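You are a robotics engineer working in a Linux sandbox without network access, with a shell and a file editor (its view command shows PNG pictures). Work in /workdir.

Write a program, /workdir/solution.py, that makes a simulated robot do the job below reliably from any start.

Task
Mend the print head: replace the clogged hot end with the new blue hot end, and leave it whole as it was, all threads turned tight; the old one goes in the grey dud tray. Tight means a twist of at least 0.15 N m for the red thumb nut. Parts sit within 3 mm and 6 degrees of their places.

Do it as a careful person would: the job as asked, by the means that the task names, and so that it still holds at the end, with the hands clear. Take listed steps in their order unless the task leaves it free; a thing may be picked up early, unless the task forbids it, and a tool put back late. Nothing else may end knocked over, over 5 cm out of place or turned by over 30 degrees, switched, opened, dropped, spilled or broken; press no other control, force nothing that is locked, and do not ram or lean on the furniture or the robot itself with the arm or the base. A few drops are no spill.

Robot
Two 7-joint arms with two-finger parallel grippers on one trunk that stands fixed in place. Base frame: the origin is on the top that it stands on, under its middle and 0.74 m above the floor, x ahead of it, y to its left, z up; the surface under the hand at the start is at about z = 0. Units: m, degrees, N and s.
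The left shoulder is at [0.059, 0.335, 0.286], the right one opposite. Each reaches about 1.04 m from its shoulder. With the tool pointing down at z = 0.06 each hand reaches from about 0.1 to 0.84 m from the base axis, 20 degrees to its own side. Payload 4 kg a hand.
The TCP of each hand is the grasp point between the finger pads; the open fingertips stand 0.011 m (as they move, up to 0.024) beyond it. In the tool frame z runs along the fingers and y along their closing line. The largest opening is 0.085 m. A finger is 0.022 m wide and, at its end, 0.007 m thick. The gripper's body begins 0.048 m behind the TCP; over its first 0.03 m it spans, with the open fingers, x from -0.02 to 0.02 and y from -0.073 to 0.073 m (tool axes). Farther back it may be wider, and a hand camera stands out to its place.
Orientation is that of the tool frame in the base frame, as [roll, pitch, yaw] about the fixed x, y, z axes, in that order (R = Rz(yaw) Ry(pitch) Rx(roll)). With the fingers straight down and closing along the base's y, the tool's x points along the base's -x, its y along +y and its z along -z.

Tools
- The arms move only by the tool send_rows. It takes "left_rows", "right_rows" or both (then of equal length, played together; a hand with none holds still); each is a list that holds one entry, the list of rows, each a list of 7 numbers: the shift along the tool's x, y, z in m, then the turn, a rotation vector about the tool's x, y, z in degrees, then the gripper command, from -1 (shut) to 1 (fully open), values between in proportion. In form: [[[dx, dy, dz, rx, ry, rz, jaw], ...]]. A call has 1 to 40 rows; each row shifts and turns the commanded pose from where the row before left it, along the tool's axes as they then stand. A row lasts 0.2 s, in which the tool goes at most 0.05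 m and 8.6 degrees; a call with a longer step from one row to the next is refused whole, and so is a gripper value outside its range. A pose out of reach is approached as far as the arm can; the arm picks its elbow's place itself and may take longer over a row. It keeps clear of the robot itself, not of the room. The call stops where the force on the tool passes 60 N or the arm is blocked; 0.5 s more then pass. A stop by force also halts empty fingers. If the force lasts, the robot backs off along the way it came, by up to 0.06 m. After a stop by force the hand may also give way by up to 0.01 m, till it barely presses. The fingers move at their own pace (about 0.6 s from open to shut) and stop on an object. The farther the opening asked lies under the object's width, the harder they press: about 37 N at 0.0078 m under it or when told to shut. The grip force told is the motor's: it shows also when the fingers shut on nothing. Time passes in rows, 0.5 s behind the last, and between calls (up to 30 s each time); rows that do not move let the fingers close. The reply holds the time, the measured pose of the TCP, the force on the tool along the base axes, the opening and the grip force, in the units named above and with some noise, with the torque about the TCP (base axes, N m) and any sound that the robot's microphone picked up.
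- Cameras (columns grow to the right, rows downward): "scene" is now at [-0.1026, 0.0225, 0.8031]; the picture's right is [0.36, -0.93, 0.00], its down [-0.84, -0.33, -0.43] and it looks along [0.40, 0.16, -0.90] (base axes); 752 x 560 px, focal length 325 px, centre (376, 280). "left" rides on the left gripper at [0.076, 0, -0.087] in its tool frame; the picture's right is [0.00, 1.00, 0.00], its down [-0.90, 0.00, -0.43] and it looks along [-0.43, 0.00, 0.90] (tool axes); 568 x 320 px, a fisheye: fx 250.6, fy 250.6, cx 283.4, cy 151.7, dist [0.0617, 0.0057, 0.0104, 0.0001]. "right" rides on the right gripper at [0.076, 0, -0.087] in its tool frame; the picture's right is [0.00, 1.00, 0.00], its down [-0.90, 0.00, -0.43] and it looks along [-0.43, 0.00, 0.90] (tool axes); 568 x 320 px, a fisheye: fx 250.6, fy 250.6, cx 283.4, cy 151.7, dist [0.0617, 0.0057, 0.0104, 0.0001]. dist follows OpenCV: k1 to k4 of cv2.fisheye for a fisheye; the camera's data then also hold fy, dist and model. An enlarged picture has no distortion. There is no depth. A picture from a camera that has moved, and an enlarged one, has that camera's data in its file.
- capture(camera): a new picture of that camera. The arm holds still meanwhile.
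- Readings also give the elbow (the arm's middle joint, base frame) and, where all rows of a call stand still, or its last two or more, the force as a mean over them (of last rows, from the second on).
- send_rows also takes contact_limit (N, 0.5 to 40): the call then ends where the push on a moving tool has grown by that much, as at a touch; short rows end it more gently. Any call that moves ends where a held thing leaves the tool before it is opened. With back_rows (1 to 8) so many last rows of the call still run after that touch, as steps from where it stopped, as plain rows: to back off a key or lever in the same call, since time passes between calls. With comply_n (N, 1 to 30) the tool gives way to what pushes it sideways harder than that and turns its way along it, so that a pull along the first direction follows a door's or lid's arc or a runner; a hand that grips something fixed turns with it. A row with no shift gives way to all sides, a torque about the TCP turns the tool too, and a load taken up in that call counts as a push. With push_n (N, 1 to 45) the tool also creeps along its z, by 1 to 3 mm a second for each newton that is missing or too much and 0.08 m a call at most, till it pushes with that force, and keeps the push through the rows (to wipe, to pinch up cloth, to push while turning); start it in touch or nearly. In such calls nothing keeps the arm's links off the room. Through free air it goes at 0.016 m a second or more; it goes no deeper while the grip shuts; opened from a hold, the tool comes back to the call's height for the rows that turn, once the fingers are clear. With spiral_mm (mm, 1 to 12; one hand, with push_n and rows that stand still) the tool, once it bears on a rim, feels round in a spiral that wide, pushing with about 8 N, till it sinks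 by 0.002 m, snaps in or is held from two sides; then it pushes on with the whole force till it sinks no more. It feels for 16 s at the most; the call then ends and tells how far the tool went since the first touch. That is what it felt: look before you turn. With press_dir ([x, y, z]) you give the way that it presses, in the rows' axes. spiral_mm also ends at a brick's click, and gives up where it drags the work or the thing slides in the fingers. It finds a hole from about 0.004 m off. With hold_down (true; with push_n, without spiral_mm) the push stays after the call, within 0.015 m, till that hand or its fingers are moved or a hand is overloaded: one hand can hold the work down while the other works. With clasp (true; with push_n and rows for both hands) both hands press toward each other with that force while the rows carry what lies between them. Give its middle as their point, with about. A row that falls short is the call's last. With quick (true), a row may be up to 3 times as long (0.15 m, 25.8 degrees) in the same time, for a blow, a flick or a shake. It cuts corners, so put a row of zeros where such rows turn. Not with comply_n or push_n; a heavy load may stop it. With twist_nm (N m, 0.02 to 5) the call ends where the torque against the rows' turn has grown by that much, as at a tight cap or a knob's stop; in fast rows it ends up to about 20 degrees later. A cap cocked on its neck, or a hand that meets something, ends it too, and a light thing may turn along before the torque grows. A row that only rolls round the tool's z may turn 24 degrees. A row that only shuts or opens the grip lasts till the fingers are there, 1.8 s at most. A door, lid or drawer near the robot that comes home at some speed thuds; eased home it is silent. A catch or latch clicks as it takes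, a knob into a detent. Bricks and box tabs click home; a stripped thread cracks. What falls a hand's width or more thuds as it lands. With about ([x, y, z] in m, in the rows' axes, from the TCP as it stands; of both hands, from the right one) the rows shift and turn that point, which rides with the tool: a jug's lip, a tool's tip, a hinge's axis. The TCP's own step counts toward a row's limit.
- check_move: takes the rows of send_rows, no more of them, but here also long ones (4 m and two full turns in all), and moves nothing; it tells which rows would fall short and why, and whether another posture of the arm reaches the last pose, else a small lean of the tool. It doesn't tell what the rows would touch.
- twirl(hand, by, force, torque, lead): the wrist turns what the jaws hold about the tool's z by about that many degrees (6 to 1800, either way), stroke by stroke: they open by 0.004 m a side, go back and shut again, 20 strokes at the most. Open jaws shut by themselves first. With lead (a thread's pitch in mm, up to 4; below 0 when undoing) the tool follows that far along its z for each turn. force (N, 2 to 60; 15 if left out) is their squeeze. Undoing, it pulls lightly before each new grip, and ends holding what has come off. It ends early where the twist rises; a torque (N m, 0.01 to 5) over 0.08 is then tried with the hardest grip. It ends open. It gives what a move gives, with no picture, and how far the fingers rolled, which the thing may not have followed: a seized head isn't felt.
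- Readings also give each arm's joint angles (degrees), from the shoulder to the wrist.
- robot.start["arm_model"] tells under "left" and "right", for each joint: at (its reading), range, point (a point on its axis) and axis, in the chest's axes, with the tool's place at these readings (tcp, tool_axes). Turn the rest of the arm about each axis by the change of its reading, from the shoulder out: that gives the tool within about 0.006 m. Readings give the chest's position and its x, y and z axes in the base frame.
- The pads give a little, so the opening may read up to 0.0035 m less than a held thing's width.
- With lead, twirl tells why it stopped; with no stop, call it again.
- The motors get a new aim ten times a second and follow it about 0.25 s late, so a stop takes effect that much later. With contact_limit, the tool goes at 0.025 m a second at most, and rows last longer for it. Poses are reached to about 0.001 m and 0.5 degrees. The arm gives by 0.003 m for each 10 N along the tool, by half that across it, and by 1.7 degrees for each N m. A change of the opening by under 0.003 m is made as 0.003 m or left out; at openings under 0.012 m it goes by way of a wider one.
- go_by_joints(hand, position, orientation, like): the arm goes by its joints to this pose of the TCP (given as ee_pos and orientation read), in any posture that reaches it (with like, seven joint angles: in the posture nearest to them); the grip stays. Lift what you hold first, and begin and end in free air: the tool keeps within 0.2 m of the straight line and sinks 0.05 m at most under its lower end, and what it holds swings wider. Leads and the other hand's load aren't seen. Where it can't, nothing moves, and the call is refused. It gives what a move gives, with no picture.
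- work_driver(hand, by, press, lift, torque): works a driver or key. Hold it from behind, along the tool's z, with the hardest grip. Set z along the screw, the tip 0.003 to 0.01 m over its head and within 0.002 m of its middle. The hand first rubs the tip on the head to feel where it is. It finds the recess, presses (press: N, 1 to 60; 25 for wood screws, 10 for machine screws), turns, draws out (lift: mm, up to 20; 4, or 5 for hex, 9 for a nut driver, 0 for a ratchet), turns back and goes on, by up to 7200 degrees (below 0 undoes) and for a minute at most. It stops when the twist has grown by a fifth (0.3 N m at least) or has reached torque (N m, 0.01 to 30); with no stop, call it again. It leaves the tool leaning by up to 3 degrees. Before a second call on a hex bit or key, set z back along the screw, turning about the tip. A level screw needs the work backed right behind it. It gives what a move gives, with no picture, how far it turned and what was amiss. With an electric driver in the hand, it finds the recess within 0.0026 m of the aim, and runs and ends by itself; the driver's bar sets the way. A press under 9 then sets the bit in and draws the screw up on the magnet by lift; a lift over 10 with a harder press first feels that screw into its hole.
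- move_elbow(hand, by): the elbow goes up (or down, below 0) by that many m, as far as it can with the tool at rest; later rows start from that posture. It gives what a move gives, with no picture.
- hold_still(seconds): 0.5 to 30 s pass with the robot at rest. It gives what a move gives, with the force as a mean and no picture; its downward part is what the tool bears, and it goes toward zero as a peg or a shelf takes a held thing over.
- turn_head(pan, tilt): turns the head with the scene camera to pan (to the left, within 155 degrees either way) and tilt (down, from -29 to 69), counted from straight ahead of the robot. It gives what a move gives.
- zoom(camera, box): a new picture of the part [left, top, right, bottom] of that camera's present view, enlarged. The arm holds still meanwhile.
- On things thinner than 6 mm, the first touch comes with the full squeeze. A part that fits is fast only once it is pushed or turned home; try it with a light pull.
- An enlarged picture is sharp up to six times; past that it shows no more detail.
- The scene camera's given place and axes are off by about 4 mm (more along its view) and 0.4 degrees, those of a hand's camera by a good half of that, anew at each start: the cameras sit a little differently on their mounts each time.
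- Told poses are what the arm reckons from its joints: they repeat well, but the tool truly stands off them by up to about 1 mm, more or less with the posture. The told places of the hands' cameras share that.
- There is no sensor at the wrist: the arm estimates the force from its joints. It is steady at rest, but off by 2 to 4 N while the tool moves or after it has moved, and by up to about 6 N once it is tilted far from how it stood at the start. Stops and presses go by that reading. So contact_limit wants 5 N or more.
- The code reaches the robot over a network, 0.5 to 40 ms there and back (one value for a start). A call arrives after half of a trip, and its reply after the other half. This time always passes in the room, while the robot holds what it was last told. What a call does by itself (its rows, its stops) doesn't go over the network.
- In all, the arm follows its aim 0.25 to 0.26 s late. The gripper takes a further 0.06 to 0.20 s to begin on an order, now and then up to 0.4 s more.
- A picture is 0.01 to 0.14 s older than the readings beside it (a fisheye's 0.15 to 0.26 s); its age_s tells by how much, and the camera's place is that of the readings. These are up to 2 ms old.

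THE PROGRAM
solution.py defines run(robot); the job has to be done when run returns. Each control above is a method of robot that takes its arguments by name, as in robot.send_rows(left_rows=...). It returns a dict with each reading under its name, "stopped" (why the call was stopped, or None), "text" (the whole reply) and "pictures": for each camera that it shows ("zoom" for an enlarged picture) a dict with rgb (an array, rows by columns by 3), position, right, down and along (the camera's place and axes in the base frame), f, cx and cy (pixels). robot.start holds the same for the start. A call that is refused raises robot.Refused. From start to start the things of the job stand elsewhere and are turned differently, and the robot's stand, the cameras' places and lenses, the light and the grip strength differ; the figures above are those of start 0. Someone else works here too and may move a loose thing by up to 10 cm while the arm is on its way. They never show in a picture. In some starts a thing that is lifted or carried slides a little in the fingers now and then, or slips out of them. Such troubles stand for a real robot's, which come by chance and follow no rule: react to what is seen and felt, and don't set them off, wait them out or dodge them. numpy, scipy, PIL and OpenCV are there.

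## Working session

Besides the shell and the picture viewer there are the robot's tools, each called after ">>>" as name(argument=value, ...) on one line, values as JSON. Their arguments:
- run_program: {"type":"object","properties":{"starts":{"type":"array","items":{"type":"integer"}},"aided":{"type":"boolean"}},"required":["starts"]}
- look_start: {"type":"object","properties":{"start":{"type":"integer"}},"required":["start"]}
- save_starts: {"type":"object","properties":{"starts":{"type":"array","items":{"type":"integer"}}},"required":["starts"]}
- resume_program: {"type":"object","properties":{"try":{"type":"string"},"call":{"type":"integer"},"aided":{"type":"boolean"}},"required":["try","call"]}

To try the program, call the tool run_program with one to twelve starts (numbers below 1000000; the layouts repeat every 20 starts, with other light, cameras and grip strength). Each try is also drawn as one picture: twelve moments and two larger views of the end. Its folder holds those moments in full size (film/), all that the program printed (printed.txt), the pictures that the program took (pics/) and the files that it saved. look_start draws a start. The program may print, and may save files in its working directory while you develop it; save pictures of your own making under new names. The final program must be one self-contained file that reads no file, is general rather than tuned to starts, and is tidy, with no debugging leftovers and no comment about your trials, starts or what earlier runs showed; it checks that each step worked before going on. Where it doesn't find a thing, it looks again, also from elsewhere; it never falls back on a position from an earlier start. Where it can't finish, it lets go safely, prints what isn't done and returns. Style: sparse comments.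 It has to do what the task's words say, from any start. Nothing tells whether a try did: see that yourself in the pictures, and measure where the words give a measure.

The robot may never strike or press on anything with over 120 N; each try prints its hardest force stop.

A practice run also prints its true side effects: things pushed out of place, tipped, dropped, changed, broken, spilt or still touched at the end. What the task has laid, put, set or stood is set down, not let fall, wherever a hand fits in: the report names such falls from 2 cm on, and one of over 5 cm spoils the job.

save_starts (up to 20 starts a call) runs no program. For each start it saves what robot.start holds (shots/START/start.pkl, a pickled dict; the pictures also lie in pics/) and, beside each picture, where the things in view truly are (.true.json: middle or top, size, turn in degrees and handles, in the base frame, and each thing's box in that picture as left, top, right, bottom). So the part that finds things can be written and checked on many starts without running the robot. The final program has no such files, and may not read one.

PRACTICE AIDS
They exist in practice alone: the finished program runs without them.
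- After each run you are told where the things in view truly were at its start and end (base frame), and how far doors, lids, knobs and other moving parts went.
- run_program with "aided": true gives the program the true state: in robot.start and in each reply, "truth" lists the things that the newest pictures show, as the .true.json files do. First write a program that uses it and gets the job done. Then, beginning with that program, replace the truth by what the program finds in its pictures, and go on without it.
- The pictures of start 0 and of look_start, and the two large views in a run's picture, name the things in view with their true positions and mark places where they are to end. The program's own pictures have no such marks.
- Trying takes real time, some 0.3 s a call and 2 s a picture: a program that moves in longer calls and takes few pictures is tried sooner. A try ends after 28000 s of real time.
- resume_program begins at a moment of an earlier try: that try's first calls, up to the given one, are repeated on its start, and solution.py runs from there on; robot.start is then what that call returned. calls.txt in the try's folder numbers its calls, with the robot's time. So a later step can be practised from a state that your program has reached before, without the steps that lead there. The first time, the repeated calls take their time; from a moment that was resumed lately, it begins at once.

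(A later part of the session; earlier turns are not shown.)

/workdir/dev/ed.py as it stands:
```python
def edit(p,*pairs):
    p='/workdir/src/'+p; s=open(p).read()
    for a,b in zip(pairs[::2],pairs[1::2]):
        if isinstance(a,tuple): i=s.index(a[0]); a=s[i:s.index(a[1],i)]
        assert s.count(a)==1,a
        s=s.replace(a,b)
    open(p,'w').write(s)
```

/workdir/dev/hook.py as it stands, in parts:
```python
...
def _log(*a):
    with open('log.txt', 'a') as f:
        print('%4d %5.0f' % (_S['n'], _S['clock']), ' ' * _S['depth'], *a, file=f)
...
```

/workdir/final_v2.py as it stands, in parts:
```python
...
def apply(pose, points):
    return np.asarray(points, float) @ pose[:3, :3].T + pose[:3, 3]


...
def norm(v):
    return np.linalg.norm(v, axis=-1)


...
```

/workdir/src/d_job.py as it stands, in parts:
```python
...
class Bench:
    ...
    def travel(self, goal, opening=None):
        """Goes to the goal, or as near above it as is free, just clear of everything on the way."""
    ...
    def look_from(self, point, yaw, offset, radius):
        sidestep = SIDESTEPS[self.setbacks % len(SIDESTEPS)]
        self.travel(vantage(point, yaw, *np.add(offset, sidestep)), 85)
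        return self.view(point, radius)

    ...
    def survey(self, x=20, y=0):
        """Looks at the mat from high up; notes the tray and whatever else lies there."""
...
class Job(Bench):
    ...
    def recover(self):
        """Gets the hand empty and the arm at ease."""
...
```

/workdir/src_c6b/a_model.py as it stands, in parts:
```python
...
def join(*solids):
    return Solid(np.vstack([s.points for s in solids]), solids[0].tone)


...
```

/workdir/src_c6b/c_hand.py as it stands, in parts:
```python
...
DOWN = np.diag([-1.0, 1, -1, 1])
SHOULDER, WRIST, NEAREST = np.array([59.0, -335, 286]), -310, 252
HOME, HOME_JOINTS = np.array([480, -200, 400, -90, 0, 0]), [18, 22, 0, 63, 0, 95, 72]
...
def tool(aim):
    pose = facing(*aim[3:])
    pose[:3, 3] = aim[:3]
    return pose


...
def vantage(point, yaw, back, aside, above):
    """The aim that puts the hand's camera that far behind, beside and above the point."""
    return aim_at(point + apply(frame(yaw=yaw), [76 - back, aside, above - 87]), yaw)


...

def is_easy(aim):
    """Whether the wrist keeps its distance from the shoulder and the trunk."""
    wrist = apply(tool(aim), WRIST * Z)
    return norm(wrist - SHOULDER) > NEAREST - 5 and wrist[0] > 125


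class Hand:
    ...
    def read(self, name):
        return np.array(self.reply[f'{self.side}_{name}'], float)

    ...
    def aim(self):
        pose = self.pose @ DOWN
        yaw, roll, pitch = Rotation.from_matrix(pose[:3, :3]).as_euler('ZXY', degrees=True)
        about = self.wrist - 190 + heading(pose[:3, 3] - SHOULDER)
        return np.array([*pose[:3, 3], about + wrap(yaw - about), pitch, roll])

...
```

View /workdir/runs/032_start1481/film.png

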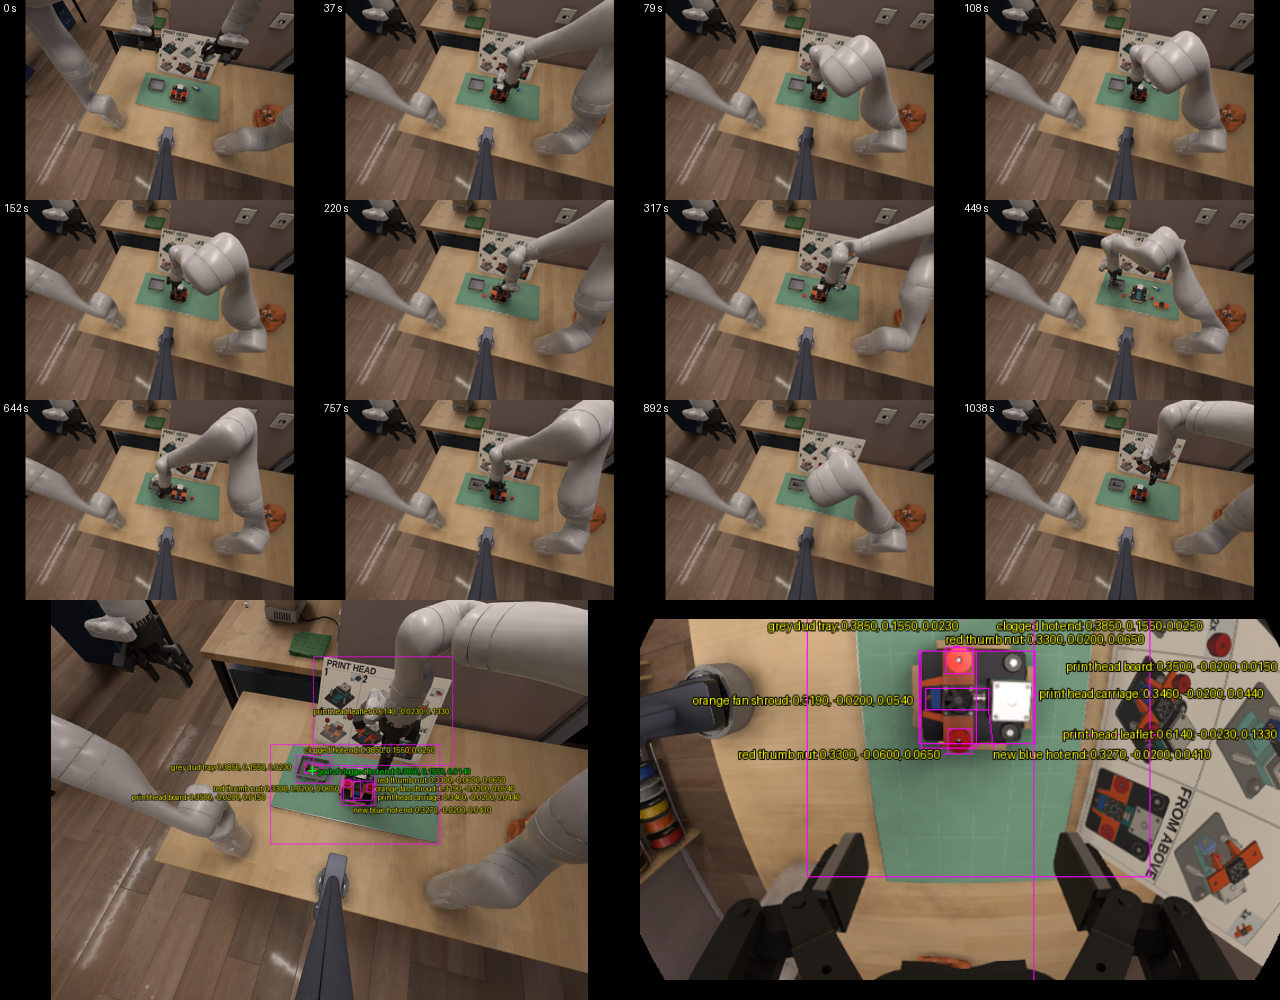

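View /workdir/runs/032_start1356/film/07_478s.png

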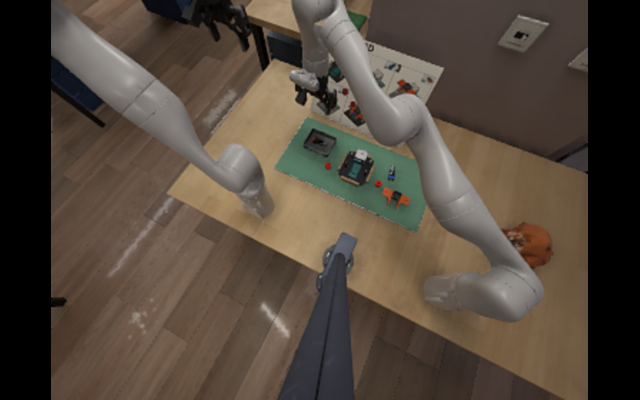

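```bash
cd /workdir; sed -n 225,262p runs/032_start1356/calls.txt | tr '\n' ';'; echo; ls runs/032_start1356/pics | head -5; ls runs/032_start1356/pics | wc -l; ls dev; cat dev/build.py; ls shots | tr '\n' ' '
```

```text
225 440.1 s zoom;226 444.1 s send_rows;227 445.4 s send_rows;228 446.6 s send_rows;229 447.5 s send_rows;230 451.0 s send_rows;231 452.3 s send_rows;232 454.1 s send_rows;233 455.9 s send_rows;234 457.1 s send_rows;235 458.3 s send_rows;236 459.6 s send_rows;237 460.8 s send_rows;238 462.2 s send_rows;239 463.6 s send_rows;240 467.2 s go_by_joints;241 474.9 s send_rows;242 476.3 s send_rows;243 477.5 s send_rows;244 478.3 s send_rows;245 479.2 s send_rows;246 480.1 s send_rows;247 481.1 s send_rows;248 482.1 s send_rows;249 483.0 s send_rows;250 484.1 s send_rows;251 487.7 s go_by_joints;252 495.0 s send_rows;253 495.7 s send_rows;254 496.7 s hold_still;255 496.7 s zoom;256 498.9 s send_rows;257 499.9 s hold_still;258 499.9 s zoom;259 504.9 s send_rows;260 507.0 s send_rows;261 508.1 s hold_still;262 508.1 s zoom;
000_left.json
000_left.png
000_right.json
000_right.png
000_scene.json
132
base.py
build.py
cases.py
drops.py
e1.py
e10.py
e11.py
e12.py
e13.py
e2.py
e3.py
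e4.py
e5.py
e6.py
e7.py
e8.py
e9.py
ed.py
ev.py
h2.py
held.py
hexes.py
hook.py
lg.sh
m.py
mont.py
p.py
posts.py
quick.py
r2.py
rec.py
rolls.py
show.py
t1.py
t2.py
t3.py
t4.py
t5.py
t6.py
toss.py
track.py
tri.py
vis.py
x1.py
yaw.py
"""build.py final | build.py dev [state.pkl] [extra.py ...] [key=value ...]"""
import sys,glob,pickle,base64,re
src=''.join(open(f).read() for f in sorted(glob.glob('/workdir/src/[a-z]_*.py')))
if sys.argv[1]=='dev':
    src+=open('/workdir/dev/hook.py').read()
    for a in sys.argv[2:]:
        if a.endswith('.pkl'):
            d=pickle.load(open(a,'rb'));d['call']=int(re.search(r'call(\d+)',a).group(1))
            src+='\n_STATE=_pickle.loads(_b64.b64decode(%r))\n'%base64.b64encode(pickle.dumps(d));print('resume at call',d['call'])
        elif a.endswith('.py'): src+='\n'+open(a).read()
        else:
            k,v=a.split('=');src+='\n_OPT[%r]=%s\n'%(k,v)
open('/workdir/solution.py','w').write(src);compile(src,'solution.py','exec');print(len(src.split('\n')),'lines')
0 1 10 11 12 13 14 15 16 17 18 19 2 3 4 5 6 7 8 9 
```

```bash
cd /workdir; python - <<'E'
import json,glob,pickle,numpy as np
for s in range(20):
    t=None
    for f in glob.glob(f'shots/{s}/pics/*scene*.true.json'):
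        t=json.load(open(f))
    if s==0: print(t if len(str(t))<2500 else str(t)[:2500])
    items=t if isinstance(t,list) else t.get('things',t)
    out=[]
    for it in items:
        n=it['name']
        if any(k in n for k in('tray','new blue','carriage','board')):
            p=it.get('middle',it.get('top'))
            out.append(f"{n.split()[-1][:5]} {p[0]:.3f},{p[1]:+.3f} d={np.hypot(p[0]-.059,p[1]+.335):.3f}")
    print(s,' | '.join(out))
st=pickle.load(open('shots/16/start.pkl','rb'))
m=st['arm_model']['right']
print(m)
E
```

```text
{'time_s': 0.0, 'things': [{'name': 'new blue hot end', 'centre': [0.458, -0.082, 0.021], 'size': [0.022, 0.066, 0.022], 'yaw': 158.0, 'tilt': 0, 'foot_top_z': [0.01, 0.032], 'box': [473, 236, 494, 254]}, {'name': 'orange fan shroud', 'centre': [0.319, 0.03, 0.054], 'size': [0.1, 0.054, 0.026], 'yaw': -90.0, 'tilt': 0, 'foot_top_z': [0.041, 0.067], 'box': [414, 255, 452, 281]}, {'name': 'red thumb nut', 'centre': [0.33, 0.07, 0.065], 'size': [0.024, 0.024, 0.017], 'yaw': -90.0, 'tilt': 0, 'foot_top_z': [0.057, 0.074], 'box': [415, 251, 425, 261]}, {'name': 'red thumb nut', 'centre': [0.33, -0.01, 0.065], 'size': [0.024, 0.024, 0.017], 'yaw': -90.0, 'tilt': 0, 'foot_top_z': [0.057, 0.074], 'box': [444, 261, 455, 271]}, {'name': 'clogged hot end', 'centre': [0.326, 0.03, 0.041], 'size': [0.022, 0.066, 0.022], 'yaw': -90.0, 'tilt': 0, 'foot_top_z': [0.03, 0.052], 'box': [425, 256, 436, 279]}, {'name': 'dud tray', 'top': [0.385, 0.205, 0.014], 'size': [0.104, 0.084], 'yaw': -90.0}, {'name': 'print head carriage', 'centre': [0.346, 0.03, 0.044], 'size': [0.104, 0.116, 0.044], 'yaw': -90.0, 'tilt': 0, 'foot_top_z': [0.022, 0.066], 'box': [409, 238, 457, 289]}, {'name': 'print head leaflet', 'centre': [0.611, 0.032, 0.133], 'size': [0.42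, 0.193, 0.265], 'yaw': -89.0, 'tilt': 0, 'foot_top_z': [0.0, 0.265], 'box': [383, 90, 571, 242]}, {'name': 'grey dud tray', 'centre': [0.385, 0.205, 0.023], 'size': [0.11, 0.09, 0.026], 'yaw': -90.0, 'tilt': 0, 'foot_top_z': [0.01, 0.036], 'box': [356, 214, 402, 253]}, {'name': 'print head board', 'centre': [0.35, 0.03, 0.015], 'size': [0.58, 0.28, 0.03], 'yaw': -90.0, 'tilt': 0, 'foot_top_z': [0.0, 0.03], 'box': [317, 198, 547, 352]}]}Traceback (most recent call last):
  File "<stdin>", line 13, in <module>
TypeError: 'NoneType' object is not subscriptable
```

```bash
cd /workdir; python - <<'E'
import json,glob,pickle,numpy as np
for s in range(20):
    t=None
    for f in glob.glob(f'shots/{s}/pics/*scene*.true.json'):
        t=json.load(open(f))
    out={}
    for it in t['things']:
        n=it['name']
        if any(k in n for k in('grey dud tray','new blue','carriage')):
            p=it['centre']
            out[n.split()[0]]=f"{n.split()[-1][:5]} {p[0]:.3f},{p[1]:+.3f} d={np.hypot(p[0]-.059,p[1]+.335):.3f}"
    print(s,' | '.join(out[k] for k in sorted(out)))
st=pickle.load(open('shots/16/start.pkl','rb'))
m=st['arm_model']['right']
print(m)
E
```

```text
0 tray 0.385,+0.205 d=0.631 | end 0.458,-0.082 d=0.472 | carri 0.346,+0.030 d=0.464
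1 tray 0.385,+0.155 d=0.589 | end 0.423,-0.137 d=0.414 | carri 0.346,-0.020 d=0.426
2 tray 0.385,+0.055 d=0.508 | end 0.372,-0.328 d=0.313 | carri 0.346,-0.120 d=0.359
3 tray 0.350,+0.111 d=0.533 | end 0.365,-0.226 d=0.325 | carri 0.346,-0.020 d=0.426
4 tray 0.385,+0.155 d=0.589 | end 0.356,-0.149 d=0.350 | carri 0.346,-0.020 d=0.426
5 tray 0.335,+0.105 d=0.519 | end 0.295,-0.218 d=0.263 | carri 0.296,-0.070 d=0.356
6 tray 0.335,+0.205 d=0.606 | end 0.326,-0.178 d=0.310 | carri 0.296,+0.030 d=0.435
7 tray 0.385,+0.155 d=0.589 | end 0.504,-0.190 d=0.468 | carri 0.346,-0.020 d=0.426
8 tray 0.385,+0.055 d=0.508 | end 0.460,-0.193 d=0.425 | carri 0.346,-0.120 d=0.359
9 tray 0.385,+0.055 d=0.508 | end 0.387,-0.317 d=0.328 | carri 0.346,-0.120 d=0.359
10 tray 0.385,+0.155 d=0.589 | end 0.406,-0.140 d=0.398 | carri 0.346,-0.020 d=0.426
11 tray 0.335,+0.155 d=0.562 | end 0.391,-0.229 d=0.349 | carri 0.296,-0.020 d=0.394
12 tray 0.335,+0.205 d=0.606 | end 0.339,-0.177 d=0.322 | carri 0.296,+0.030 d=0.435
13 tray 0.385,+0.205 d=0.631 | end 0.458,-0.158 d=0.436 | carri 0.346,+0.030 d=0.464
14 tray 0.335,+0.155 d=0.562 | end 0.308,-0.183 d=0.292 | carri 0.296,-0.020 d=0.394
15 tray 0.385,+0.105 d=0.548 | end 0.468,-0.258 d=0.416 | carri 0.346,-0.070 d=0.391
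16 tray 0.385,+0.255 d=0.674 | end 0.383,-0.051 d=0.431 | carri 0.346,+0.080 d=0.505
17 tray 0.335,+0.155 d=0.562 | end 0.378,-0.092 d=0.401 | carri 0.296,-0.020 d=0.394
18 tray 0.335,+0.205 d=0.606 | end 0.324,-0.163 d=0.316 | carri 0.296,+0.030 d=0.435
19 tray 0.385,+0.105 d=0.548 | end 0.442,-0.224 d=0.399 | carri 0.346,-0.070 d=0.391
{'at': [26.21, 13.09, -16.39, 88.54, 3.73, 78.89, 137.09], 'range': [[-175.0, 175.0], [-126.0, 126.0], [-175.0, 175.0], [2.0, 145.0], [-175.0, 175.0], [-117.0, 117.0], [-175.0, 175.0]], 'point': [[0.06, -0.33, -0.1283], [0.0624, -0.3348, 0.0], [0.1079, -0.3195, 0.2049], [0.1464, -0.2937, 0.4103], [0.2919, -0.1498, 0.3706], [0.368, -0.0788, 0.3502], [0.3679, -0.0787, 0.1827]], 'axis': [[0.0, 0.0, 1.0], [-0.4417, 0.8972, 0.0], [-0.2032, -0.1, -0.974], [-0.6703, 0.7394, 0.0639], [-0.7187, -0.6682, 0.1924], [-0.6809, 0.7324, 0.0], [-0.0002, -0.0003, 1.0]], 'slides': [False, False, False, False, False, False, False], 'tcp': [0.3679, -0.0786, 0.0407], 'tool_axes': [[-1.0, 0.0, -0.0002], [0.0, 1.0, 0.0003], [0.0002, 0.0003, -1.0]]}
```

```bash
cd /workdir; cat src/b_vision.py; cat dev/ed.py; cat dev/quick.py; cat dev/hook.py
```

```text
def ramp(value, middle, width):
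    return np.clip((value - middle) / width + 0.5, 0, 1)


def camera_pose(picture):
    pose = np.eye(4)
    pose[:3] = np.column_stack([picture['right'], picture['down'], picture['along'],
                                np.asarray(picture['position']) * 1000])
    return pose


def colour_gains(rgb):
    """Gains that bring the green mat to a standard colour."""
    pixels = rgb.reshape(-1, 3).astype(float)
    r, g, b = pixels.T
    mat = pixels[(g > 1.1 * r) & (g > 1.05 * b) & (g > 40)]
    return np.array([86, 120, 97]) / np.median(mat, axis=0) if len(mat) > 3000 else np.ones(3)


class View:
    """An undistorted picture with its camera's pose in the base frame."""

    def __init__(self, picture, correction, gains, target):
        self.told = camera_pose(picture)
        self.pose = self.told @ correction
        self.f = picture['f']
        self.centre = np.array([picture['cx'], picture['cy']])
        self.raw = picture['rgb']
        self.size = self.raw.shape[:2]
        self.rgb = cv2.GaussianBlur((self.raw * gains).astype(np.float32), (0, 0), 0.8)
        self.mm = float(self.f / self.local(target)[2])
        self.hidden = self.mask([])
        self.tone = functools.lru_cache(None)(lambda name: self.classify(name).astype(np.float32))
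        self.patches = functools.lru_cache(None)(self.label)

    def local(self, points):
        return (points - self.pose[:3, 3]) @ self.pose[:3, :3]

    def project(self, points):
        q = self.local(points)
        return self.centre + self.f * q[..., :2] / np.maximum(q[..., 2:], 5)

    def ray(self, pixels):
        flat = (pixels - self.centre) / self.f
        return np.concatenate([flat, np.ones_like(flat[..., :1])], axis=-1) @ self.pose[:3, :3].T

    def on_plane(self, pixels, z):
        ray = self.ray(pixels)
        return self.pose[:3, 3] + ray * (z - self.pose[2, 3]) / ray[..., 2:]

    def paint(self, mask, solid, value=1):
        hull = cv2.convexHull(np.clip(self.project(solid.points), -4e3, 4e3).astype(np.float32))
        cv2.fillConvexPoly(mask, np.round(hull * 16).astype(np.int32), value, shift=4)

    def mask(self, solids, margin=0):
        mask = np.zeros(self.size, np.uint8)
        for solid in solids:
            self.paint(mask, solid)
        return cv2.dilate(mask, self.disc(margin)) if margin else mask

    def disc(self, radius):
        return cv2.getStructuringElement(cv2.MORPH_ELLIPSE, (2 * max(round(radius * self.mm), 1) + 1,) * 2)

    def classify(self, name):
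        r, g, b = cv2.split(self.rgb)
        if name in ('red', 'orange'):
            hue, depth = (g - 1.06 * b) / np.maximum(r - b, 1), (r - np.minimum(g, b)) / (r + 12)
            beyond_red = ramp(hue, 0.11, 0.06)
            if name == 'orange':
                return ramp(depth, 0.36, 0.14) * beyond_red * (1 - ramp(hue, 0.41, 0.08))
            # A nut's glossy flank mirrors the mat and shows as a thin, dark orange band.
            orange = self.tone('orange')
            flank = cv2.morphologyEx(orange, cv2.MORPH_TOPHAT, np.ones(self.disc(4).shape)) * (1 - ramp(g, 34, 8))
            return np.minimum(ramp(depth, 0.26, 0.1) * (1 - beyond_red) + flank, 1)
        if name == 'burnt':
            r, g, b = cv2.split(cv2.GaussianBlur(self.rgb, (0, 0), 0.2 * self.mm))
            hue = (g - 1.06 * b) / np.maximum(r - b, 1)
            return ramp((r - g) / (r + 3), 0.125, 0.06) * ramp(hue, 0.11, 0.06) * (1 - ramp(hue, 0.44, 0.08))
        if name == 'hole':
            depth = np.maximum(r - g, 0)
            around = cv2.morphologyEx(depth, cv2.MORPH_CLOSE, np.ones(self.disc(4).shape))
            return 1 - ramp(depth / (around + 1), 0.65, 0.2)
        if name in ('plain', 'fan'):
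            return 1 - ramp((r - b) / (r + 12), 0.36, 0.14)
        if name == 'blue':
            return ramp((b - g) / (b + 12), 0.22, 0.12) * (b > r)
        if name == 'green':
            return ramp((g - r) / (g + 6), 0.16, 0.08) * ramp((g - b) / (g + 6), 0.09, 0.06)
        if name == 'grey':
            top = self.rgb.max(axis=2)
            return 1 - ramp((top - self.rgb.min(axis=2)) / (top + 6), 0.15, 0.08)
        if name == 'bright':
            return ramp(self.rgb.min(axis=2), 90, 40)
        return self.stripes(np.log(r + g + b + 30)) * (1 - ramp((b - r) / (b + 30), 0.3, 0.1))

    def stripes(self, shade):
        """Marks the close parallel lines of cooling fins."""
        shade = cv2.GaussianBlur(shade, (0, 0), 0.25 * self.mm) - cv2.GaussianBlur(shade, (0, 0), 0.7 * self.mm)
        du, dv = (cv2.Sobel(shade, cv2.CV_32F, d, 1 - d) * self.mm / 8 for d in (1, 0))
        doubled = np.dstack([du ** 2 - dv ** 2, 2 * du * dv]) / (du ** 2 + dv ** 2 + 0.08 ** 2)[..., None]
        doubled = cv2.resize(doubled, None, fx=1 / self.mm, fy=1 / self.mm, interpolation=cv2.INTER_AREA)
        aligned = cv2.medianBlur(norm(cv2.GaussianBlur(doubled, (0, 0), 1.5)), 5)
        aligned = cv2.morphologyEx(aligned, cv2.MORPH_OPEN, cv2.getStructuringElement(cv2.MORPH_ELLIPSE, (13, 13)))
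        return ramp(cv2.resize(aligned, self.size[::-1]), 0.27, 0.1)

    def label(self, name):
        mask = cv2.morphologyEx((self.tone(name) > 0.5).astype(np.uint8), cv2.MORPH_OPEN, self.disc(0.6))
        return cv2.connectedComponents(mask)[1]

    def blobs(self, mask, z, bridge=0):
        """Middle pixel, area and outline on the plane z of each patch; gaps up to twice bridge are closed."""
        mask = cv2.morphologyEx(mask.astype(np.uint8), cv2.MORPH_OPEN, self.disc(1))
        joined = cv2.dilate(mask, np.ones(self.disc(bridge).shape)) if bridge else mask
        count, labels = cv2.connectedComponents(joined)
        found = []
        for k in range(1, count):
            pixels = cv2.findNonZero((labels == k).astype(np.uint8) & mask)
            middle = pixels[:, 0].mean(axis=0)
            if self.ray(middle)[2] < -0.3:
                cell = self.on_plane(middle + [[0, 0], [1, 0], [0, 1]], z)
                area = len(pixels) * norm(np.cross(cell[1] - cell[0], cell[2] - cell[0]))
                found.append((middle, area, self.on_plane(cv2.convexHull(pixels)[:, 0], z)))
        return found

    def share(self, tone, solids):
        """The share of the solids' visible area that has this tone."""
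        area = self.mask(solids) > self.hidden
        return self.tone(tone)[area].sum() / max(area.sum(), 1)

    def drawing(self, solids):
        """For each pixel, the number (from 1) of the solid that shows there."""
        drawing = self.mask([])
        for k in np.argsort([-norm(self.local(s.points.mean(axis=0))) for s in solids]):
            self.paint(drawing, solids[k], int(k) + 1)
        return drawing

    @staticmethod
    def showing(solids, drawing, tone):
        return np.array([0] + [s.tone == tone for s in solids], np.uint8)[drawing]

    def outline(self, solids):
        """Points on the visible edges of the solids, with their outward normals in the picture, tone and spacing."""
        found, drawing = [], self.drawing(solids)
        for number, solid in enumerate(solids, 1):
            if solid.tone in (None, 'fan'):
                continue
            uv = self.project(solid.points)
            ring = cv2.convexHull(uv.astype(np.float32), returnPoints=False)[:, 0]
            ring = np.append(ring, ring[0])
            sides = np.diff(uv[ring], axis=0)
            lengths = norm(sides) + 1e-6
            run = np.append(0, np.cumsum(lengths))
            at = (np.arange(90) + 0.5) * run[-1] / 90
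            k = np.searchsorted(run, at) - 1
            along = ((at - run[k]) / lengths[k])[:, None]
            points = solid.points[ring[k]] * (1 - along) + solid.points[ring[k + 1]] * along
            normals = sides[k][:, ::-1] * [1, -1] / lengths[k, None]
            u, v = np.round(self.project(points) + [2 * normals, -2 * normals]).astype(int).transpose(2, 0, 1)
            keep = (u[0] > 4) & (v[0] > 4) & (u[0] < self.size[1] - 5) & (v[0] < self.size[0] - 5)
            u, v = u[:, keep], v[:, keep]
            outside, inside = drawing[v, u]
            keep[keep] = ((outside == 0) | (solid.tone == 'hole')) & (inside == number) & (self.hidden[v[0], u[0]] == 0)
            if keep.any():
                found.append((points[keep], normals[keep], solid.tone, run[-1] / 90))
        return found

    def edges(self, points, normals, tone, reach):
        """How far outward the seen edge lies from each outline point, and how much that counts."""
        steps = np.linspace(-reach, reach, 17)[None, :, None] * self.mm * normals[:, None]
        spots = (self.project(points)[:, None] + steps).astype(np.float32)
        inside = cv2.remap(self.tone(tone), spots, None, cv2.INTER_LINEAR, borderMode=cv2.BORDER_REPLICATE)
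        weight = np.ones(len(points))
        if reach < 1:
            weight = np.clip(inside[:, :3].mean(axis=1) - inside[:, -3:].mean(axis=1), 0, 1) ** 2
            colour = cv2.remap(self.rgb, spots, None, cv2.INTER_LINEAR, borderMode=cv2.BORDER_REPLICATE)
            colour = colour - colour[:, -3:].mean(axis=1, keepdims=True)
            step = colour[:, :3].mean(axis=1, keepdims=True)
            inside = np.clip((colour * step).sum(axis=2) / ((step ** 2).sum(axis=2) + 1), 0, 1)
        miss = (inside.mean(axis=1) - 0.5) * 2 * reach
        if reach < 1:
            weight = weight / (1 + (miss / 0.25) ** 2)
        return miss, weight * (0.2 if tone == 'fins' else 1)

    def contrast(self, solids):
        """The share of the solids' visible outline that lies on an edge of their tone."""
        seen = length = 0
        for points, normals, tone, spacing in self.outline(solids):
            if tone != 'fins':
                seen += spacing * np.count_nonzero(self.edges(points, normals, tone, 0.8)[1] > 0.1)
                length += spacing * len(points)
        return seen / max(length, 1)

    def overlap(self, solids):
        """Agreement, from 0 to 1, between the solids and the patches of their tones that they touch."""
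        drawing, shares, weights = self.drawing(solids), [], []
        for name in {s.tone for s in solids} - {None, 'fan'}:
            drawn, patches = self.showing(solids, drawing, name) > 0, self.patches(name)
            touched = np.bincount(patches[drawn], minlength=patches.max() + 1) > 2 * self.mm ** 2
            touched[0] = False
            seen = touched[patches]
            both = np.count_nonzero(seen & drawn)
            wrong = np.count_nonzero((seen ^ drawn) > self.hidden)
            shares.append(both / max(both + wrong, 0.5 * np.count_nonzero(drawn), 1))
            weights.append(np.count_nonzero(drawn) ** 0.4 * (0.6 if name == 'fins' else 1))
        return np.dot(shares, weights) / max(sum(weights), 1)


FREE, LEVEL, FLAT = (1, 1, 1, 1, 1, 1), (1, 1, 1, 0, 0, 1), (1, 1, 0, 0, 0, 1)
SHIFT = (1, 1, 0, 0, 0, 0)
COARSE, FINE = (6, 3, 1.5), (1.2, 0.8, 0.8)


def fit(views, shape, pose, free, reaches=(4, 2) + FINE):
    """Moves a shape, along and about the free axes, until its outline lies on the seen edges."""
    basis = np.diag(np.repeat([1, 1 / 20], 3) * free)
    pose = pose.copy()
    for reach in np.repeat(reaches, 3):
        normal, pull = 0.02 * np.eye(6), np.zeros(6)
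        for view in views:
            for points, normals, tone, spacing in view.outline(placed(pose, shape)):
                miss, weight = view.edges(points, normals, tone, reach)
                weight = weight * spacing / view.mm
                q = view.local(points)
                push = np.column_stack([normals, -(normals * q[:, :2]).sum(axis=1) / q[:, 2]]) @ view.pose[:3, :3].T
                rows = np.hstack([push, np.cross(points - pose[:3, 3], push)]) @ basis
                normal += rows.T @ (rows * weight[:, None]) + np.eye(6) * weight.sum() * 0.001 * reach
                pull += rows.T @ (miss * weight)
        step = basis @ np.linalg.solve(normal, pull)
        pose[:3, 3] += step[:3]
        pose[:3, :3] = Rotation.from_rotvec(step[3:]).as_matrix() @ pose[:3, :3]
    return pose


def agreement(views, shape, pose):
    return np.mean([view.overlap(placed(pose, shape)) for view in views])


def crossing(pair, pixels):
    """Where the rays through a pixel of each of two views meet, and by how much they miss each other."""
    (a, b), (p, q) = (view.ray(pixel) for view, pixel in zip(pair, pixels)), (view.pose[:3, 3] for view in pair)
    s, t = np.linalg.lstsq(np.column_stack([a, -b]), q - p, rcond=None)[0]
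    return (p + s * a + q + t * b) / 2, norm(p + s * a - q - t * b)


def sightings(pair, kind):
    """Points where blobs of a part's main tone in two views meet."""
    tone, bridge = kind.shape[0].tone, 18 if kind is SHROUD else 0
    middles = [[middle for middle, area, _ in view.blobs((view.tone(tone) > 0.5) > view.hidden, 30, bridge)
                if 0.15 < area / kind.area < 3] for view in pair]
    found = [crossing(pair, pixels) for pixels in itertools.product(*middles)]
    return [point for point, miss in found if miss < 12 and -15 < point[2] < 110]


def guesses_at(pair, kind, point):
    """Poses in all attitudes that would be sighted at this point."""
    for attitude in kind.attitudes:
        pose = frame(point) @ attitude
        solids = placed(pose, kind.shape)
        areas = [cv2.findNonZero(view.showing(solids, view.drawing(solids), solids[0].tone)) for view in pair]
        if all(area is not None for area in areas):
            yield frame(point - crossing(pair, [area[:, 0].mean(axis=0) for area in areas])[0]) @ pose


def recognise(views, kind, guesses):
    """The pose that agrees best with the views, and its agreement."""
    if not guesses:
        return None, 0
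    for keep, reaches in ((24, COARSE), (3, COARSE[:2] + FINE), (1, ())):
        guesses = sorted(guesses, key=lambda pose: -agreement(views, kind.shape, pose))[:keep]
        guesses = [fit(views, kind.shape, pose, FREE, reaches) for pose in guesses]
    return guesses[0], agreement(views, kind.shape, guesses[0])


def shows_flat(view, pose):
    """Whether the new hot end's nozzle has a flat of its hexagon on top, where a corner belongs."""
    y, z = np.meshgrid((-1.7, 0, 1.7), np.arange(-2, 9, 0.1))
    spots = view.project(apply(pose, np.dstack([np.full_like(y, -30), y, z]))).astype(np.float32)
    left, middle, right = 9 - 0.1 * cv2.remap(view.tone('blue'), spots, None, cv2.INTER_LINEAR).sum(axis=0)
    return 1 < middle < 7 and middle - (left + right) / 2 < 0.35
def edit(p,*pairs):
    p='/workdir/src/'+p; s=open(p).read()
    for a,b in zip(pairs[::2],pairs[1::2]):
        if isinstance(a,tuple): i=s.index(a[0]); a=s[i:s.index(a[1],i)]
        assert s.count(a)==1,a
        s=s.replace(a,b)
    open(p,'w').write(s)

def _steps(self):
    yield 'prep', self.prepare
    for p in (self.nuts[0], self.shroud, self.new):
        yield 'look', functools.partial(lambda p: self.locate(p) or True, p)
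Job.steps = _steps


# ---------------------------------------------------------------- dev hook (practice only)
import time as _time, pickle as _pickle, traceback as _tb, os as _os, base64 as _b64
np.set_printoptions(precision=2, suppress=True, linewidth=220)
_S = dict(truth={}, clock=0, n=0, t0=_time.time(), job=None, views=[], depth=0)
_OPT = dict()
_STATE = None
def _log(*a):
    with open('log.txt', 'a') as f:
        print('%4d %5.0f' % (_S['n'], _S['clock']), ' ' * _S['depth'], *a, file=f)
def _p(T):
    if T is None: return 'None'
    e = Rotation.from_matrix(T[:3, :3]).as_euler('ZYX', degrees=True)
    return '%.1f %.1f %.1f ypr %.1f %.1f %.1f' % (*T[:3, 3], *e)
def _s(v):
    if isinstance(v, Part): return v.name
    if isinstance(v, Grip): return 'grip%s o%d c%.1f' % (v.aim.round(1), v.opening, v.cost)
    if isinstance(v, np.ndarray): return _p(v) if v.shape == (4, 4) else str(v.round(1))
    if isinstance(v, (tuple, list)): return '(' + ', '.join(map(_s, v[:3])) + ')'
    if isinstance(v, (float, np.floating)): return '%.2f' % v
    if isinstance(v, (View, Solid, Kind)): return '.'
    return str(v)[:60]
class _Robot:
    def __init__(s, r): s._r = r; s.start = r.start; s.Refused = r.Refused
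    def __getattr__(s, name):
        def f(**kw):
            _S['n'] += 1
            try: rep = getattr(s._r, name)(**kw)
            except s.Refused as e:
                _log('REFUSED', name, str(e)[:200]); raise
            _S['clock'] = rep.get('clock', _S['clock'])
            t = rep.get('truth')
            if t:
                t = t.get('things', t) if isinstance(t, dict) else t
                _S['truth'] = t
            skip = ('clock', 'left_', 'right_', 'chest', 'head pan')
            ex = ' | '.join(l for l in rep['text'].split('\n') if not l.startswith(skip) and 'allow' not in l)
            if 'stops so far' in ex:
                k = ex.split('stops so far:')[1].split()[0]
                if k != _S.get('stops'): _S['stops'] = k; _log('STOP', name, rep['right_ee_pos'], rep['right_wrist_force'], rep['right_joint angles'], rep['right_elbow'], ex[:250])
                ex = ex.replace('stops so far: ' + k, '')
            if name == 'check_move' and 'fall short' in rep['text']: _S['refused'] = _S.get('refused', 0) + 1
            if name == 'go_by_joints': _log('>> joints', rep['right_ee_pos'], rep['right_orientation'], rep['right_joint angles'], ex[:100])
            if name == 'twirl' or (name == 'send_rows' and ('sound' in ex or 'short' in ex or (rep['stopped'] and 'contact_limit' not in kw) or 'left the' in ex)):
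                _log('>>', name, rep['right_ee_pos'], rep['right_gripper_width'], rep['right_wrist_force'], ex[:200].replace('the twist at the wrist ', ''))
            return rep
        return f
_NAMES = {'left nut': 'red thumb nut', 'right nut': 'red thumb nut', 'fan shroud': 'orange fan shroud', 'clogged hot end': 'clogged hot end', 'new hot end': 'new blue hot end'}
def _truth(part, pose):
    c = [t for t in _S['truth'] if t['name'] == _NAMES[part.name] and 'centre' in t]
    if not c: return 'no truth'
    if pose is None: return 'T ' + str([(t['centre'], t['yaw'], t['tilt']) for t in c])
    mid = apply(pose, (part.skin.min(0) + part.skin.max(0)) / 2)
    t = min(c, key=lambda t: norm(np.array(t['centre']) * 1000 - mid))
    return 'err %s Tyaw %s Ttilt %s' % ((mid - np.array(t['centre']) * 1000).round(1), wrap(t['yaw'] + 90), t['tilt'])
def _wrap(cls, name, after=None, quiet=False):
    g = getattr(cls, name)
    def f(self, *a, **k):
        t = _time.process_time()
        if not quiet: _log(name, ' '.join(map(_s, a)))
        _S['depth'] += 1
        try: r = g(self, *a, **k)
        except Trouble as e:
            _log('!!', name, e); raise
        finally: _S['depth'] -= 1
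        if after: _log(' =' + name, after(self, r, *a), 'cpu %.0f' % (_time.process_time() - t) if _time.process_time() - t > 3 else '')
        return r
    setattr(cls, name, f)
_wrap(Bench, 'spot_head', lambda s, r: _p(r) + ' gains ' + str(s.gains), True)
_wrap(Bench, 'calibrate', lambda s, r, v: 'corr ' + _p(s.correction) + ' head ' + _p(s.head) + ' ' + _truth(s.nuts[0], s.nuts[0].pose), True)
_wrap(Bench, 'feel_top', lambda s, r, n: '%.2f' % r, True)
_wrap(Bench, 'find_posts', lambda s, r, *a: 'rel ' + _p(inv(s.mat) @ s.head), True)
_wrap(Bench, 'survey', lambda s, r, *a: 'tray ' + _p(s.tray) + ' clutter ' + str([c.points.mean(0)[:2].round().tolist() for c in s.clutter]), True)
_wrap(Bench, 'locate', lambda s, r, p: p.name + ' ' + _p(p.pose) + ' ' + _truth(p, p.pose), True)
_wrap(Bench, 'inspect', lambda s, r, p, pt, e: _s(pt) + ' ' + str(_S.pop('scores', '')) + (' NONE ' + _truth(p, None) if r is None else ''), True)
_wrap(Job, 'look_at_held', lambda s, r: '%.2f inhand %s %s c%.2f' % (r, _p(DOWN @ s.in_hand), _truth(s.held, s.hand.pose @ s.in_hand), _S.get('contrast', -1)), True)
_wrap(Job, 'pick', lambda s, r, *a: 'w %.1f j%s' % (s.hand.width, s.hand.read('joint angles').round()))
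_wrap(Job, 'insert', lambda s, r, p, seat, y: 'dz %.2f' % (s.hand.pose @ s.in_hand - seat)[2, 3])
_wrap(Job, 'lower', lambda s, r, aim: '%s at %s j%s' % (_s((s.hand.aim - aim)[:3]), _s(aim), s.hand.read('joint angles').round()), True)
for _n in ('unscrew', 'tighten', 'spin', 'set_aside', 'withdraw'): _wrap(Job, _n)
_wrap(Job, 'held_on_side', lambda s, r: str(r), True)
_rec = recognise
def recognise(views, kind, guesses):
    if not guesses: return _rec(views, kind, guesses)
    r = _rec(views, kind, guesses); _S.setdefault('scores', []).append('%d:%.2f' % (len(guesses), r[1])); _S['raw'] = r[0]
    _S['scores'].append('z%.1f p%.0f r%.0f' % (r[0][2, 3], *Rotation.from_matrix(r[0][:3, :3]).as_euler('ZYX', degrees=True)[1:]))
    return r
_con = View.contrast
def _contrast(s, solids):
    r = _con(s, solids); _S['contrast'] = r
    if solids[0].tone in ('bright', 'plain'): _log('post', solids[0].points.mean(0).round(2), 'c%.2f' % r)
    return r
View.contrast = _contrast
_view = Bench.view
def _viewf(s, point, radius):
    v = _view(s, point, radius)
    _S['views'].append(dict(n=_S['n'], told=v.told, corr=s.correction, gains=s.gains, point=point, pose=s.hand.pose, w=s.hand.width, truth=_S['truth'], head=s.head, in_hand=s.in_hand))
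    _pickle.dump(_S['views'], open('views.pkl', 'wb'))
    return v
Bench.view = _viewf
_persist = Job.persist
def _save(s):
    d = {k: getattr(s, k) for k in ('correction', 'gains', 'mat', 'head', 'tray', 'leaflet_foot')}
    d['clutter'] = [c.points for c in s.clutter]; d['poses'] = [p.pose for p in s.parts]; d['tight'] = [s.parts.index(n) for n in s.tight]; d['undone'] = [s.parts.index(n) for n in s.undone]
    d['mount'] = s.hand.mount; d['opening'] = s.hand.opening; d['lens'] = {k: v for k, v in s.hand.lens.items() if k != 'rgb'}; d['step'] = _S['step']
    _pickle.dump(d, open('state%d_call%d.pkl' % (_S['step'], _S['n']), 'wb'))
def _persistf(s, step):
    _S['step'] = _S.get('step', -1) + 1
    if _STATE and _S['step'] < _STATE['step']: return
    if _S['step'] > _OPT.get('last', 99): raise Unfinished
    _log('#### step', _S['step'], 'real %.0f' % (_time.time() - _S['t0'])); _save(s)
    return _persist(s, step)
Job.persist = _persistf
_init = Job.__init__
def _initf(s, robot):
    if _STATE:
        robot.start = dict(robot.start, pictures={k: dict(_STATE['lens'], rgb=np.zeros((320, 568, 3), np.uint8)) for k in ('left', 'right')})
    _init(s, robot); _S['job'] = s
    if _STATE:
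        for k in ('correction', 'gains', 'mat', 'head', 'tray', 'leaflet_foot'): setattr(s, k, _STATE[k])
        s.clutter = [Solid(c, None) for c in _STATE['clutter']]; s.tight = {s.parts[i] for i in _STATE['tight']}; s.undone = {s.parts[i] for i in _STATE.get('undone', [0, 1])}
        for p, q in zip(s.parts, _STATE['poses']): p.pose = q
        s.hand.mount = _STATE['mount']; s.hand.opening = _STATE['opening']
Job.__init__ = _initf
_run = run
def run(robot):
    if _STATE: _S['n'] = _STATE['call']
    try: _run(_Robot(robot))
    except Exception:
        _log(_tb.format_exc()); print(_tb.format_exc()[-700:])
    _log('end real %.0f' % (_time.time() - _S['t0']))
```

```bash
cd /workdir; cp -r src src_c7_before; python - <<'E'
exec(open('dev/ed.py').read())
edit('c_hand.py',
"SHOULDER, WRIST, NEAREST = np.array([59.0, -335, 286]), -310, 252",
"SHOULDER, WRIST, NEAREST, FARTHEST = np.array([59.0, -335, 286]), -310, 252, 720",
'''def is_easy(aim):
    """Whether the wrist keeps its distance from the shoulder and the trunk."""
    wrist = apply(tool(aim), WRIST * Z)
    return norm(wrist - SHOULDER) > NEAREST - 5 and wrist[0] > 125
''',
'''def drawn_in(aim):
    """The aim, moved toward the shoulder if the arm is too short for it."""
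    wrist = apply(tool(aim), WRIST * Z) - SHOULDER
    excess = max(1 - np.sqrt(FARTHEST ** 2 - wrist[2] ** 2) / norm(wrist[:2]), 0)
    return aim - [*(excess * wrist[:2]), 0, 0, 0, 0]


def is_easy(aim):
    """Whether the wrist is in reach and keeps its distance from the shoulder and the trunk."""
    wrist = apply(tool(aim), WRIST * Z)
    return NEAREST - 5 < norm(wrist - SHOULDER) < FARTHEST and wrist[0] > 125
''')
edit('d_job.py',
"self.travel(vantage(point, yaw, *np.add(offset, sidestep)), 85)",
"self.travel(drawn_in(vantage(point, yaw, *np.add(offset, sidestep))), 85)")
E
cat > dev/far.py <<'E'

def _far(self):
    for x, y in ((20, 170), (60, -170), (-40, 60), (20, 0)):
        self.survey(x, y)
        _log('survey', self.hand.aim.round(), self.hand.read('joint angles').round())
    for point in (self.tray[:3, 3] + 25 * Z, apply(self.mat, [90, 250, 25])):
        for yaw in (0, -90, -180):
            for aside in (55, -55):
                try:
                    self.look_from(point, yaw, (40, aside, 170), 78)
                except Trouble as e:
                    _log('TROUBLE', e); self.recover()
                _log('look', yaw, aside, self.hand.aim.round(), self.hand.read('joint angles').round())
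    return True
def _steps(self):
    yield 'prep', self.prepare
    yield 'far', functools.partial(_far, self)
Job.steps = _steps
E
python dev/build.py dev dev/far.py
```

```text
1504 lines
```

>>> run_program(starts=[16,13], aided=true)

```text
start 16: the program ran to its end; ended at 117 s after 81 calls; force stops 0; side effects: none; picture: runs/033_start16/film.png
truly, at the start (base frame, m): new blue hot end middle [0.383, -0.051, 0.021], turned -77.0 degrees; orange fan shroud middle [0.319, 0.08, 0.054], turned -90.0 degrees; red thumb nut middle [0.33, 0.12, 0.065], turned -90.0 degrees; red thumb nut middle [0.33, 0.04, 0.065], turned -90.0 degrees; clogged hot end middle [0.326, 0.08, 0.041], turned -90.0 degrees; dud tray top [0.385, 0.255, 0.014], turned -90.0 degrees; print head carriage middle [0.346, 0.08, 0.044], turned -90.0 degrees; print head leaflet middle [0.616, 0.161, 0.133], turned -92.0 degrees; grey dud tray middle [0.385, 0.255, 0.023], turned -90.0 degrees; print head board middle [0.35, 0.08, 0.015], turned -90.0 degrees; folded cleaning cloth middle [0.94, 0.41, 0.13], turned 180.0 degrees
truly, at the end (base frame, m): new blue hot end middle [0.383, -0.051, 0.021], turned -77.0 degrees; orange fan shroud middle [0.319, 0.08, 0.054], turned -90.0 degrees; red thumb nut middle [0.33, 0.12, 0.065], turned -90.0 degrees; red thumb nut middle [0.33, 0.04, 0.065], turned -90.0 degrees; clogged hot end middle [0.326, 0.08, 0.041], turned -90.0 degrees; dud tray top [0.385, 0.255, 0.014], turned -90.0 degrees; print head carriage middle [0.346, 0.08, 0.044], turned -90.0 degrees; print head board middle [0.35, 0.08, 0.015], turned -90.0 degrees; grey dud tray middle [0.385, 0.255, 0.023], turned -90.0 degrees; print head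 leaflet middle [0.616, 0.161, 0.133], turned -92.0 degrees
The print head is mended.

start 13: the program ran to its end; ended at 119 s after 82 calls; force stops 0; side effects: none; picture: runs/033_start13/film.png
truly, at the start (base frame, m): new blue hot end middle [0.458, -0.158, 0.021], turned -97.0 degrees; orange fan shroud middle [0.319, 0.03, 0.054], turned -90.0 degrees; red thumb nut middle [0.33, 0.07, 0.065], turned -90.0 degrees; red thumb nut middle [0.33, -0.01, 0.065], turned -90.0 degrees; clogged hot end middle [0.326, 0.03, 0.041], turned -90.0 degrees; dud tray top [0.385, 0.205, 0.014], turned -90.0 degrees; print head leaflet middle [0.609, -0.051, 0.133], turned -90.0 degrees; grey dud tray middle [0.385, 0.205, 0.023], turned -90.0 degrees; print head carriage middle [0.346, 0.03, 0.044], turned -90.0 degrees; print head board middle [0.35, 0.03, 0.015], turned -90.0 degrees
truly, at the end (base frame, m): new blue hot end middle [0.458, -0.158, 0.021], turned -97.0 degrees; orange fan shroud middle [0.319, 0.03, 0.054], turned -90.0 degrees; red thumb nut middle [0.33, 0.07, 0.065], turned -90.0 degrees; red thumb nut middle [0.33, -0.01, 0.065], turned -90.0 degrees; clogged hot end middle [0.326, 0.03, 0.041], turned -90.0 degrees; dud tray top [0.385, 0.205, 0.014], turned -90.0 degrees; print head carriage middle [0.346, 0.03, 0.044], turned -90.0 degrees; print head board middle [0.35, 0.03, 0.015], turned -90.0 degrees; print head leaflet middle [0.609, -0.051, 0.133], turned -90.0 degrees; grey dud tray middle [0.385, 0.205, 0.023], turned -90.0 degrees
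The print head is mended.
```

```bash
cd /workdir; cut -c1-200 runs/033_start16/log.txt; echo; grep -c TROUBLE runs/033_start13/log.txt; grep -i "short\|STOP" runs/033_start13/log.txt | cut -c1-200
```

```text
   0     0  #### step 0 real 0
   4     8  >> joints [0.4806, -0.2005, 0.3996] [-179.9, -0.1, 89.9] [15.7, 17.6, -1.7, 68.4, 0.4, 94.0, 72.6] 
   7    12   =spot_head 328.2 78.1 0.0 ypr 0.6 0.0 0.0 gains [0.95 0.98 0.99] 
  17    27   =calibrate corr 1.7 0.8 3.5 ypr 0.1 0.2 -0.1 head 329.9 80.2 0.0 ypr -0.0 0.0 0.0 err [-0.1  0.2  0.5] Tyaw 0.0 Ttilt 0 
  20    36   =feel_top 74.81 
  24    40   =calibrate corr 2.3 0.6 2.7 ypr -0.0 0.0 -0.2 head 329.9 80.1 0.8 ypr -0.0 0.0 0.0 err [-0.   0.1  1.3] Tyaw 0.0 Ttilt 0 
  28    45   =survey tray 386.3 257.3 0.8 ypr 0.1 0.0 0.0 clutter [[382.0, -51.0]] 
  28    45  #### step 1 real 64
  32    50   =survey tray 386.9 255.1 0.8 ypr 0.1 0.0 0.0 clutter [[378.0, -51.0]] 
  32    50  survey [334. 206. 364.   0.  -0.   0.] [ 62.  46.  -4.  27.   4. 107. 116.]
  35    56   =survey tray 385.5 258.6 0.8 ypr 0.1 0.0 0.0 clutter [[384.0, -51.0]] 
  35    56  survey [396. -90. 365.   0.   0.  -0.] [ 34.  14.  -2.  80.   0.  87. 144.]
  38    61   =survey tray 387.3 256.4 0.8 ypr 179.8 0.0 0.0 clutter [[382.0, -49.0]] 
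  38    61  survey [296. 140. 362.  -0.  -0.  -0.] [ 60.  31.  -7.  55.   4.  94. 114.]
  41    64   =survey tray 386.4 257.0 0.8 ypr 0.0 0.0 0.0 clutter [[382.0, -51.0]] 
  41    64  survey [356.  80. 364.   0.  -0.  -0.] [ 52.  27.  -5.  60.   2.  92. 124.]
  44    68  look 0 55 [404. 282. 126.   0.   0.  -0.] [ 60.  68.  -4.  24.   3.  88. 119.]
  47    71  look 0 -55 [423. 202. 112.   0.  -0.   0.] [ 54.  56.  -5.  54.   4.  71. 122.]
  50    75  look -90 55 [442. 221. 109. -90.  -0.   0.] [ 60.  60.  13.  44. -12.  77.  40.]
  53    78  look -90 -55 [332. 221. 109. -90.  -0.   0.] [ 70.  52.  15.  64. -13.  66.  34.]
  56    83  look -180 55 [ 350.  202.  110. -180.   -0.    0.] [ 77.  53.  34.  66. -29.  69. -43.]
  60    87  look -180 -55 [ 350.  310.  109. -180.   -0.   -0.] [ 69.  68.  18.  28. -17.  86. -61.]
  63    94  look 0 55 [401. 285. 109.  -0.   0.  -0.] [ 60.  68.  -7.  26.   7.  86. 117.]
  66    97  look 0 -55 [445. 258. 109.  -0.   0.   0.] [ 55.  68.  -8.  28.   7.  84. 121.]
  69   101  look -90 55 [449. 256. 109. -90.  -0.   0.] [58. 68.  6. 26. -5. 86. 35.]
  72   104  look -90 -55 [365. 294. 109. -90.   0.   0.] [65. 65.  5. 33. -5. 82. 28.]
  75   108  look -180 55 [ 384.  275.  109. -180.    0.   -0.] [ 67.  64.  21.  37. -19.  81. -54.]
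  78   111  look -180 -55 [ 350.  310.  108. -180.    0.   -0.] [ 70.  68.  21.  28. -19.  86. -60.]
  78   111  withdraw 
  81   117  end real 171

0
```

```bash
cd /workdir; python dev/build.py final; cp solution.py final_v3.py; cp -r src src_c7a; diff final_v2.py final_v3.py; python -m pyflakes solution.py 2>&1 | head; awk 'length>120' solution.py | wc -l; grep -n "open(\|pickle\|truth" solution.py
```

```text
1353 lines
482c482
< SHOULDER, WRIST, NEAREST = np.array([59.0, -335, 286]), -310, 252
---
> SHOULDER, WRIST, NEAREST, FARTHEST = np.array([59.0, -335, 286]), -310, 252, 720
514a515,521
> def drawn_in(aim):
>     """The aim, moved toward the shoulder if the arm is too short for it."""
>     wrist = apply(tool(aim), WRIST * Z) - SHOULDER
>     excess = max(1 - np.sqrt(FARTHEST ** 2 - wrist[2] ** 2) / norm(wrist[:2]), 0)
>     return aim - [*(excess * wrist[:2]), 0, 0, 0, 0]
> 
> 
516c523
<     """Whether the wrist keeps its distance from the shoulder and the trunk."""
---
>     """Whether the wrist is in reach and keeps its distance from the shoulder and the trunk."""
518c525
<     return norm(wrist - SHOULDER) > NEAREST - 5 and wrist[0] > 125
---
>     return NEAREST - 5 < norm(wrist - SHOULDER) < FARTHEST and wrist[0] > 125
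809c816
<         self.travel(vantage(point, yaw, *np.add(offset, sidestep)), 85)
---
>         self.travel(drawn_in(vantage(point, yaw, *np.add(offset, sidestep))), 85)
python3.13: No module named pyflakes
0
```

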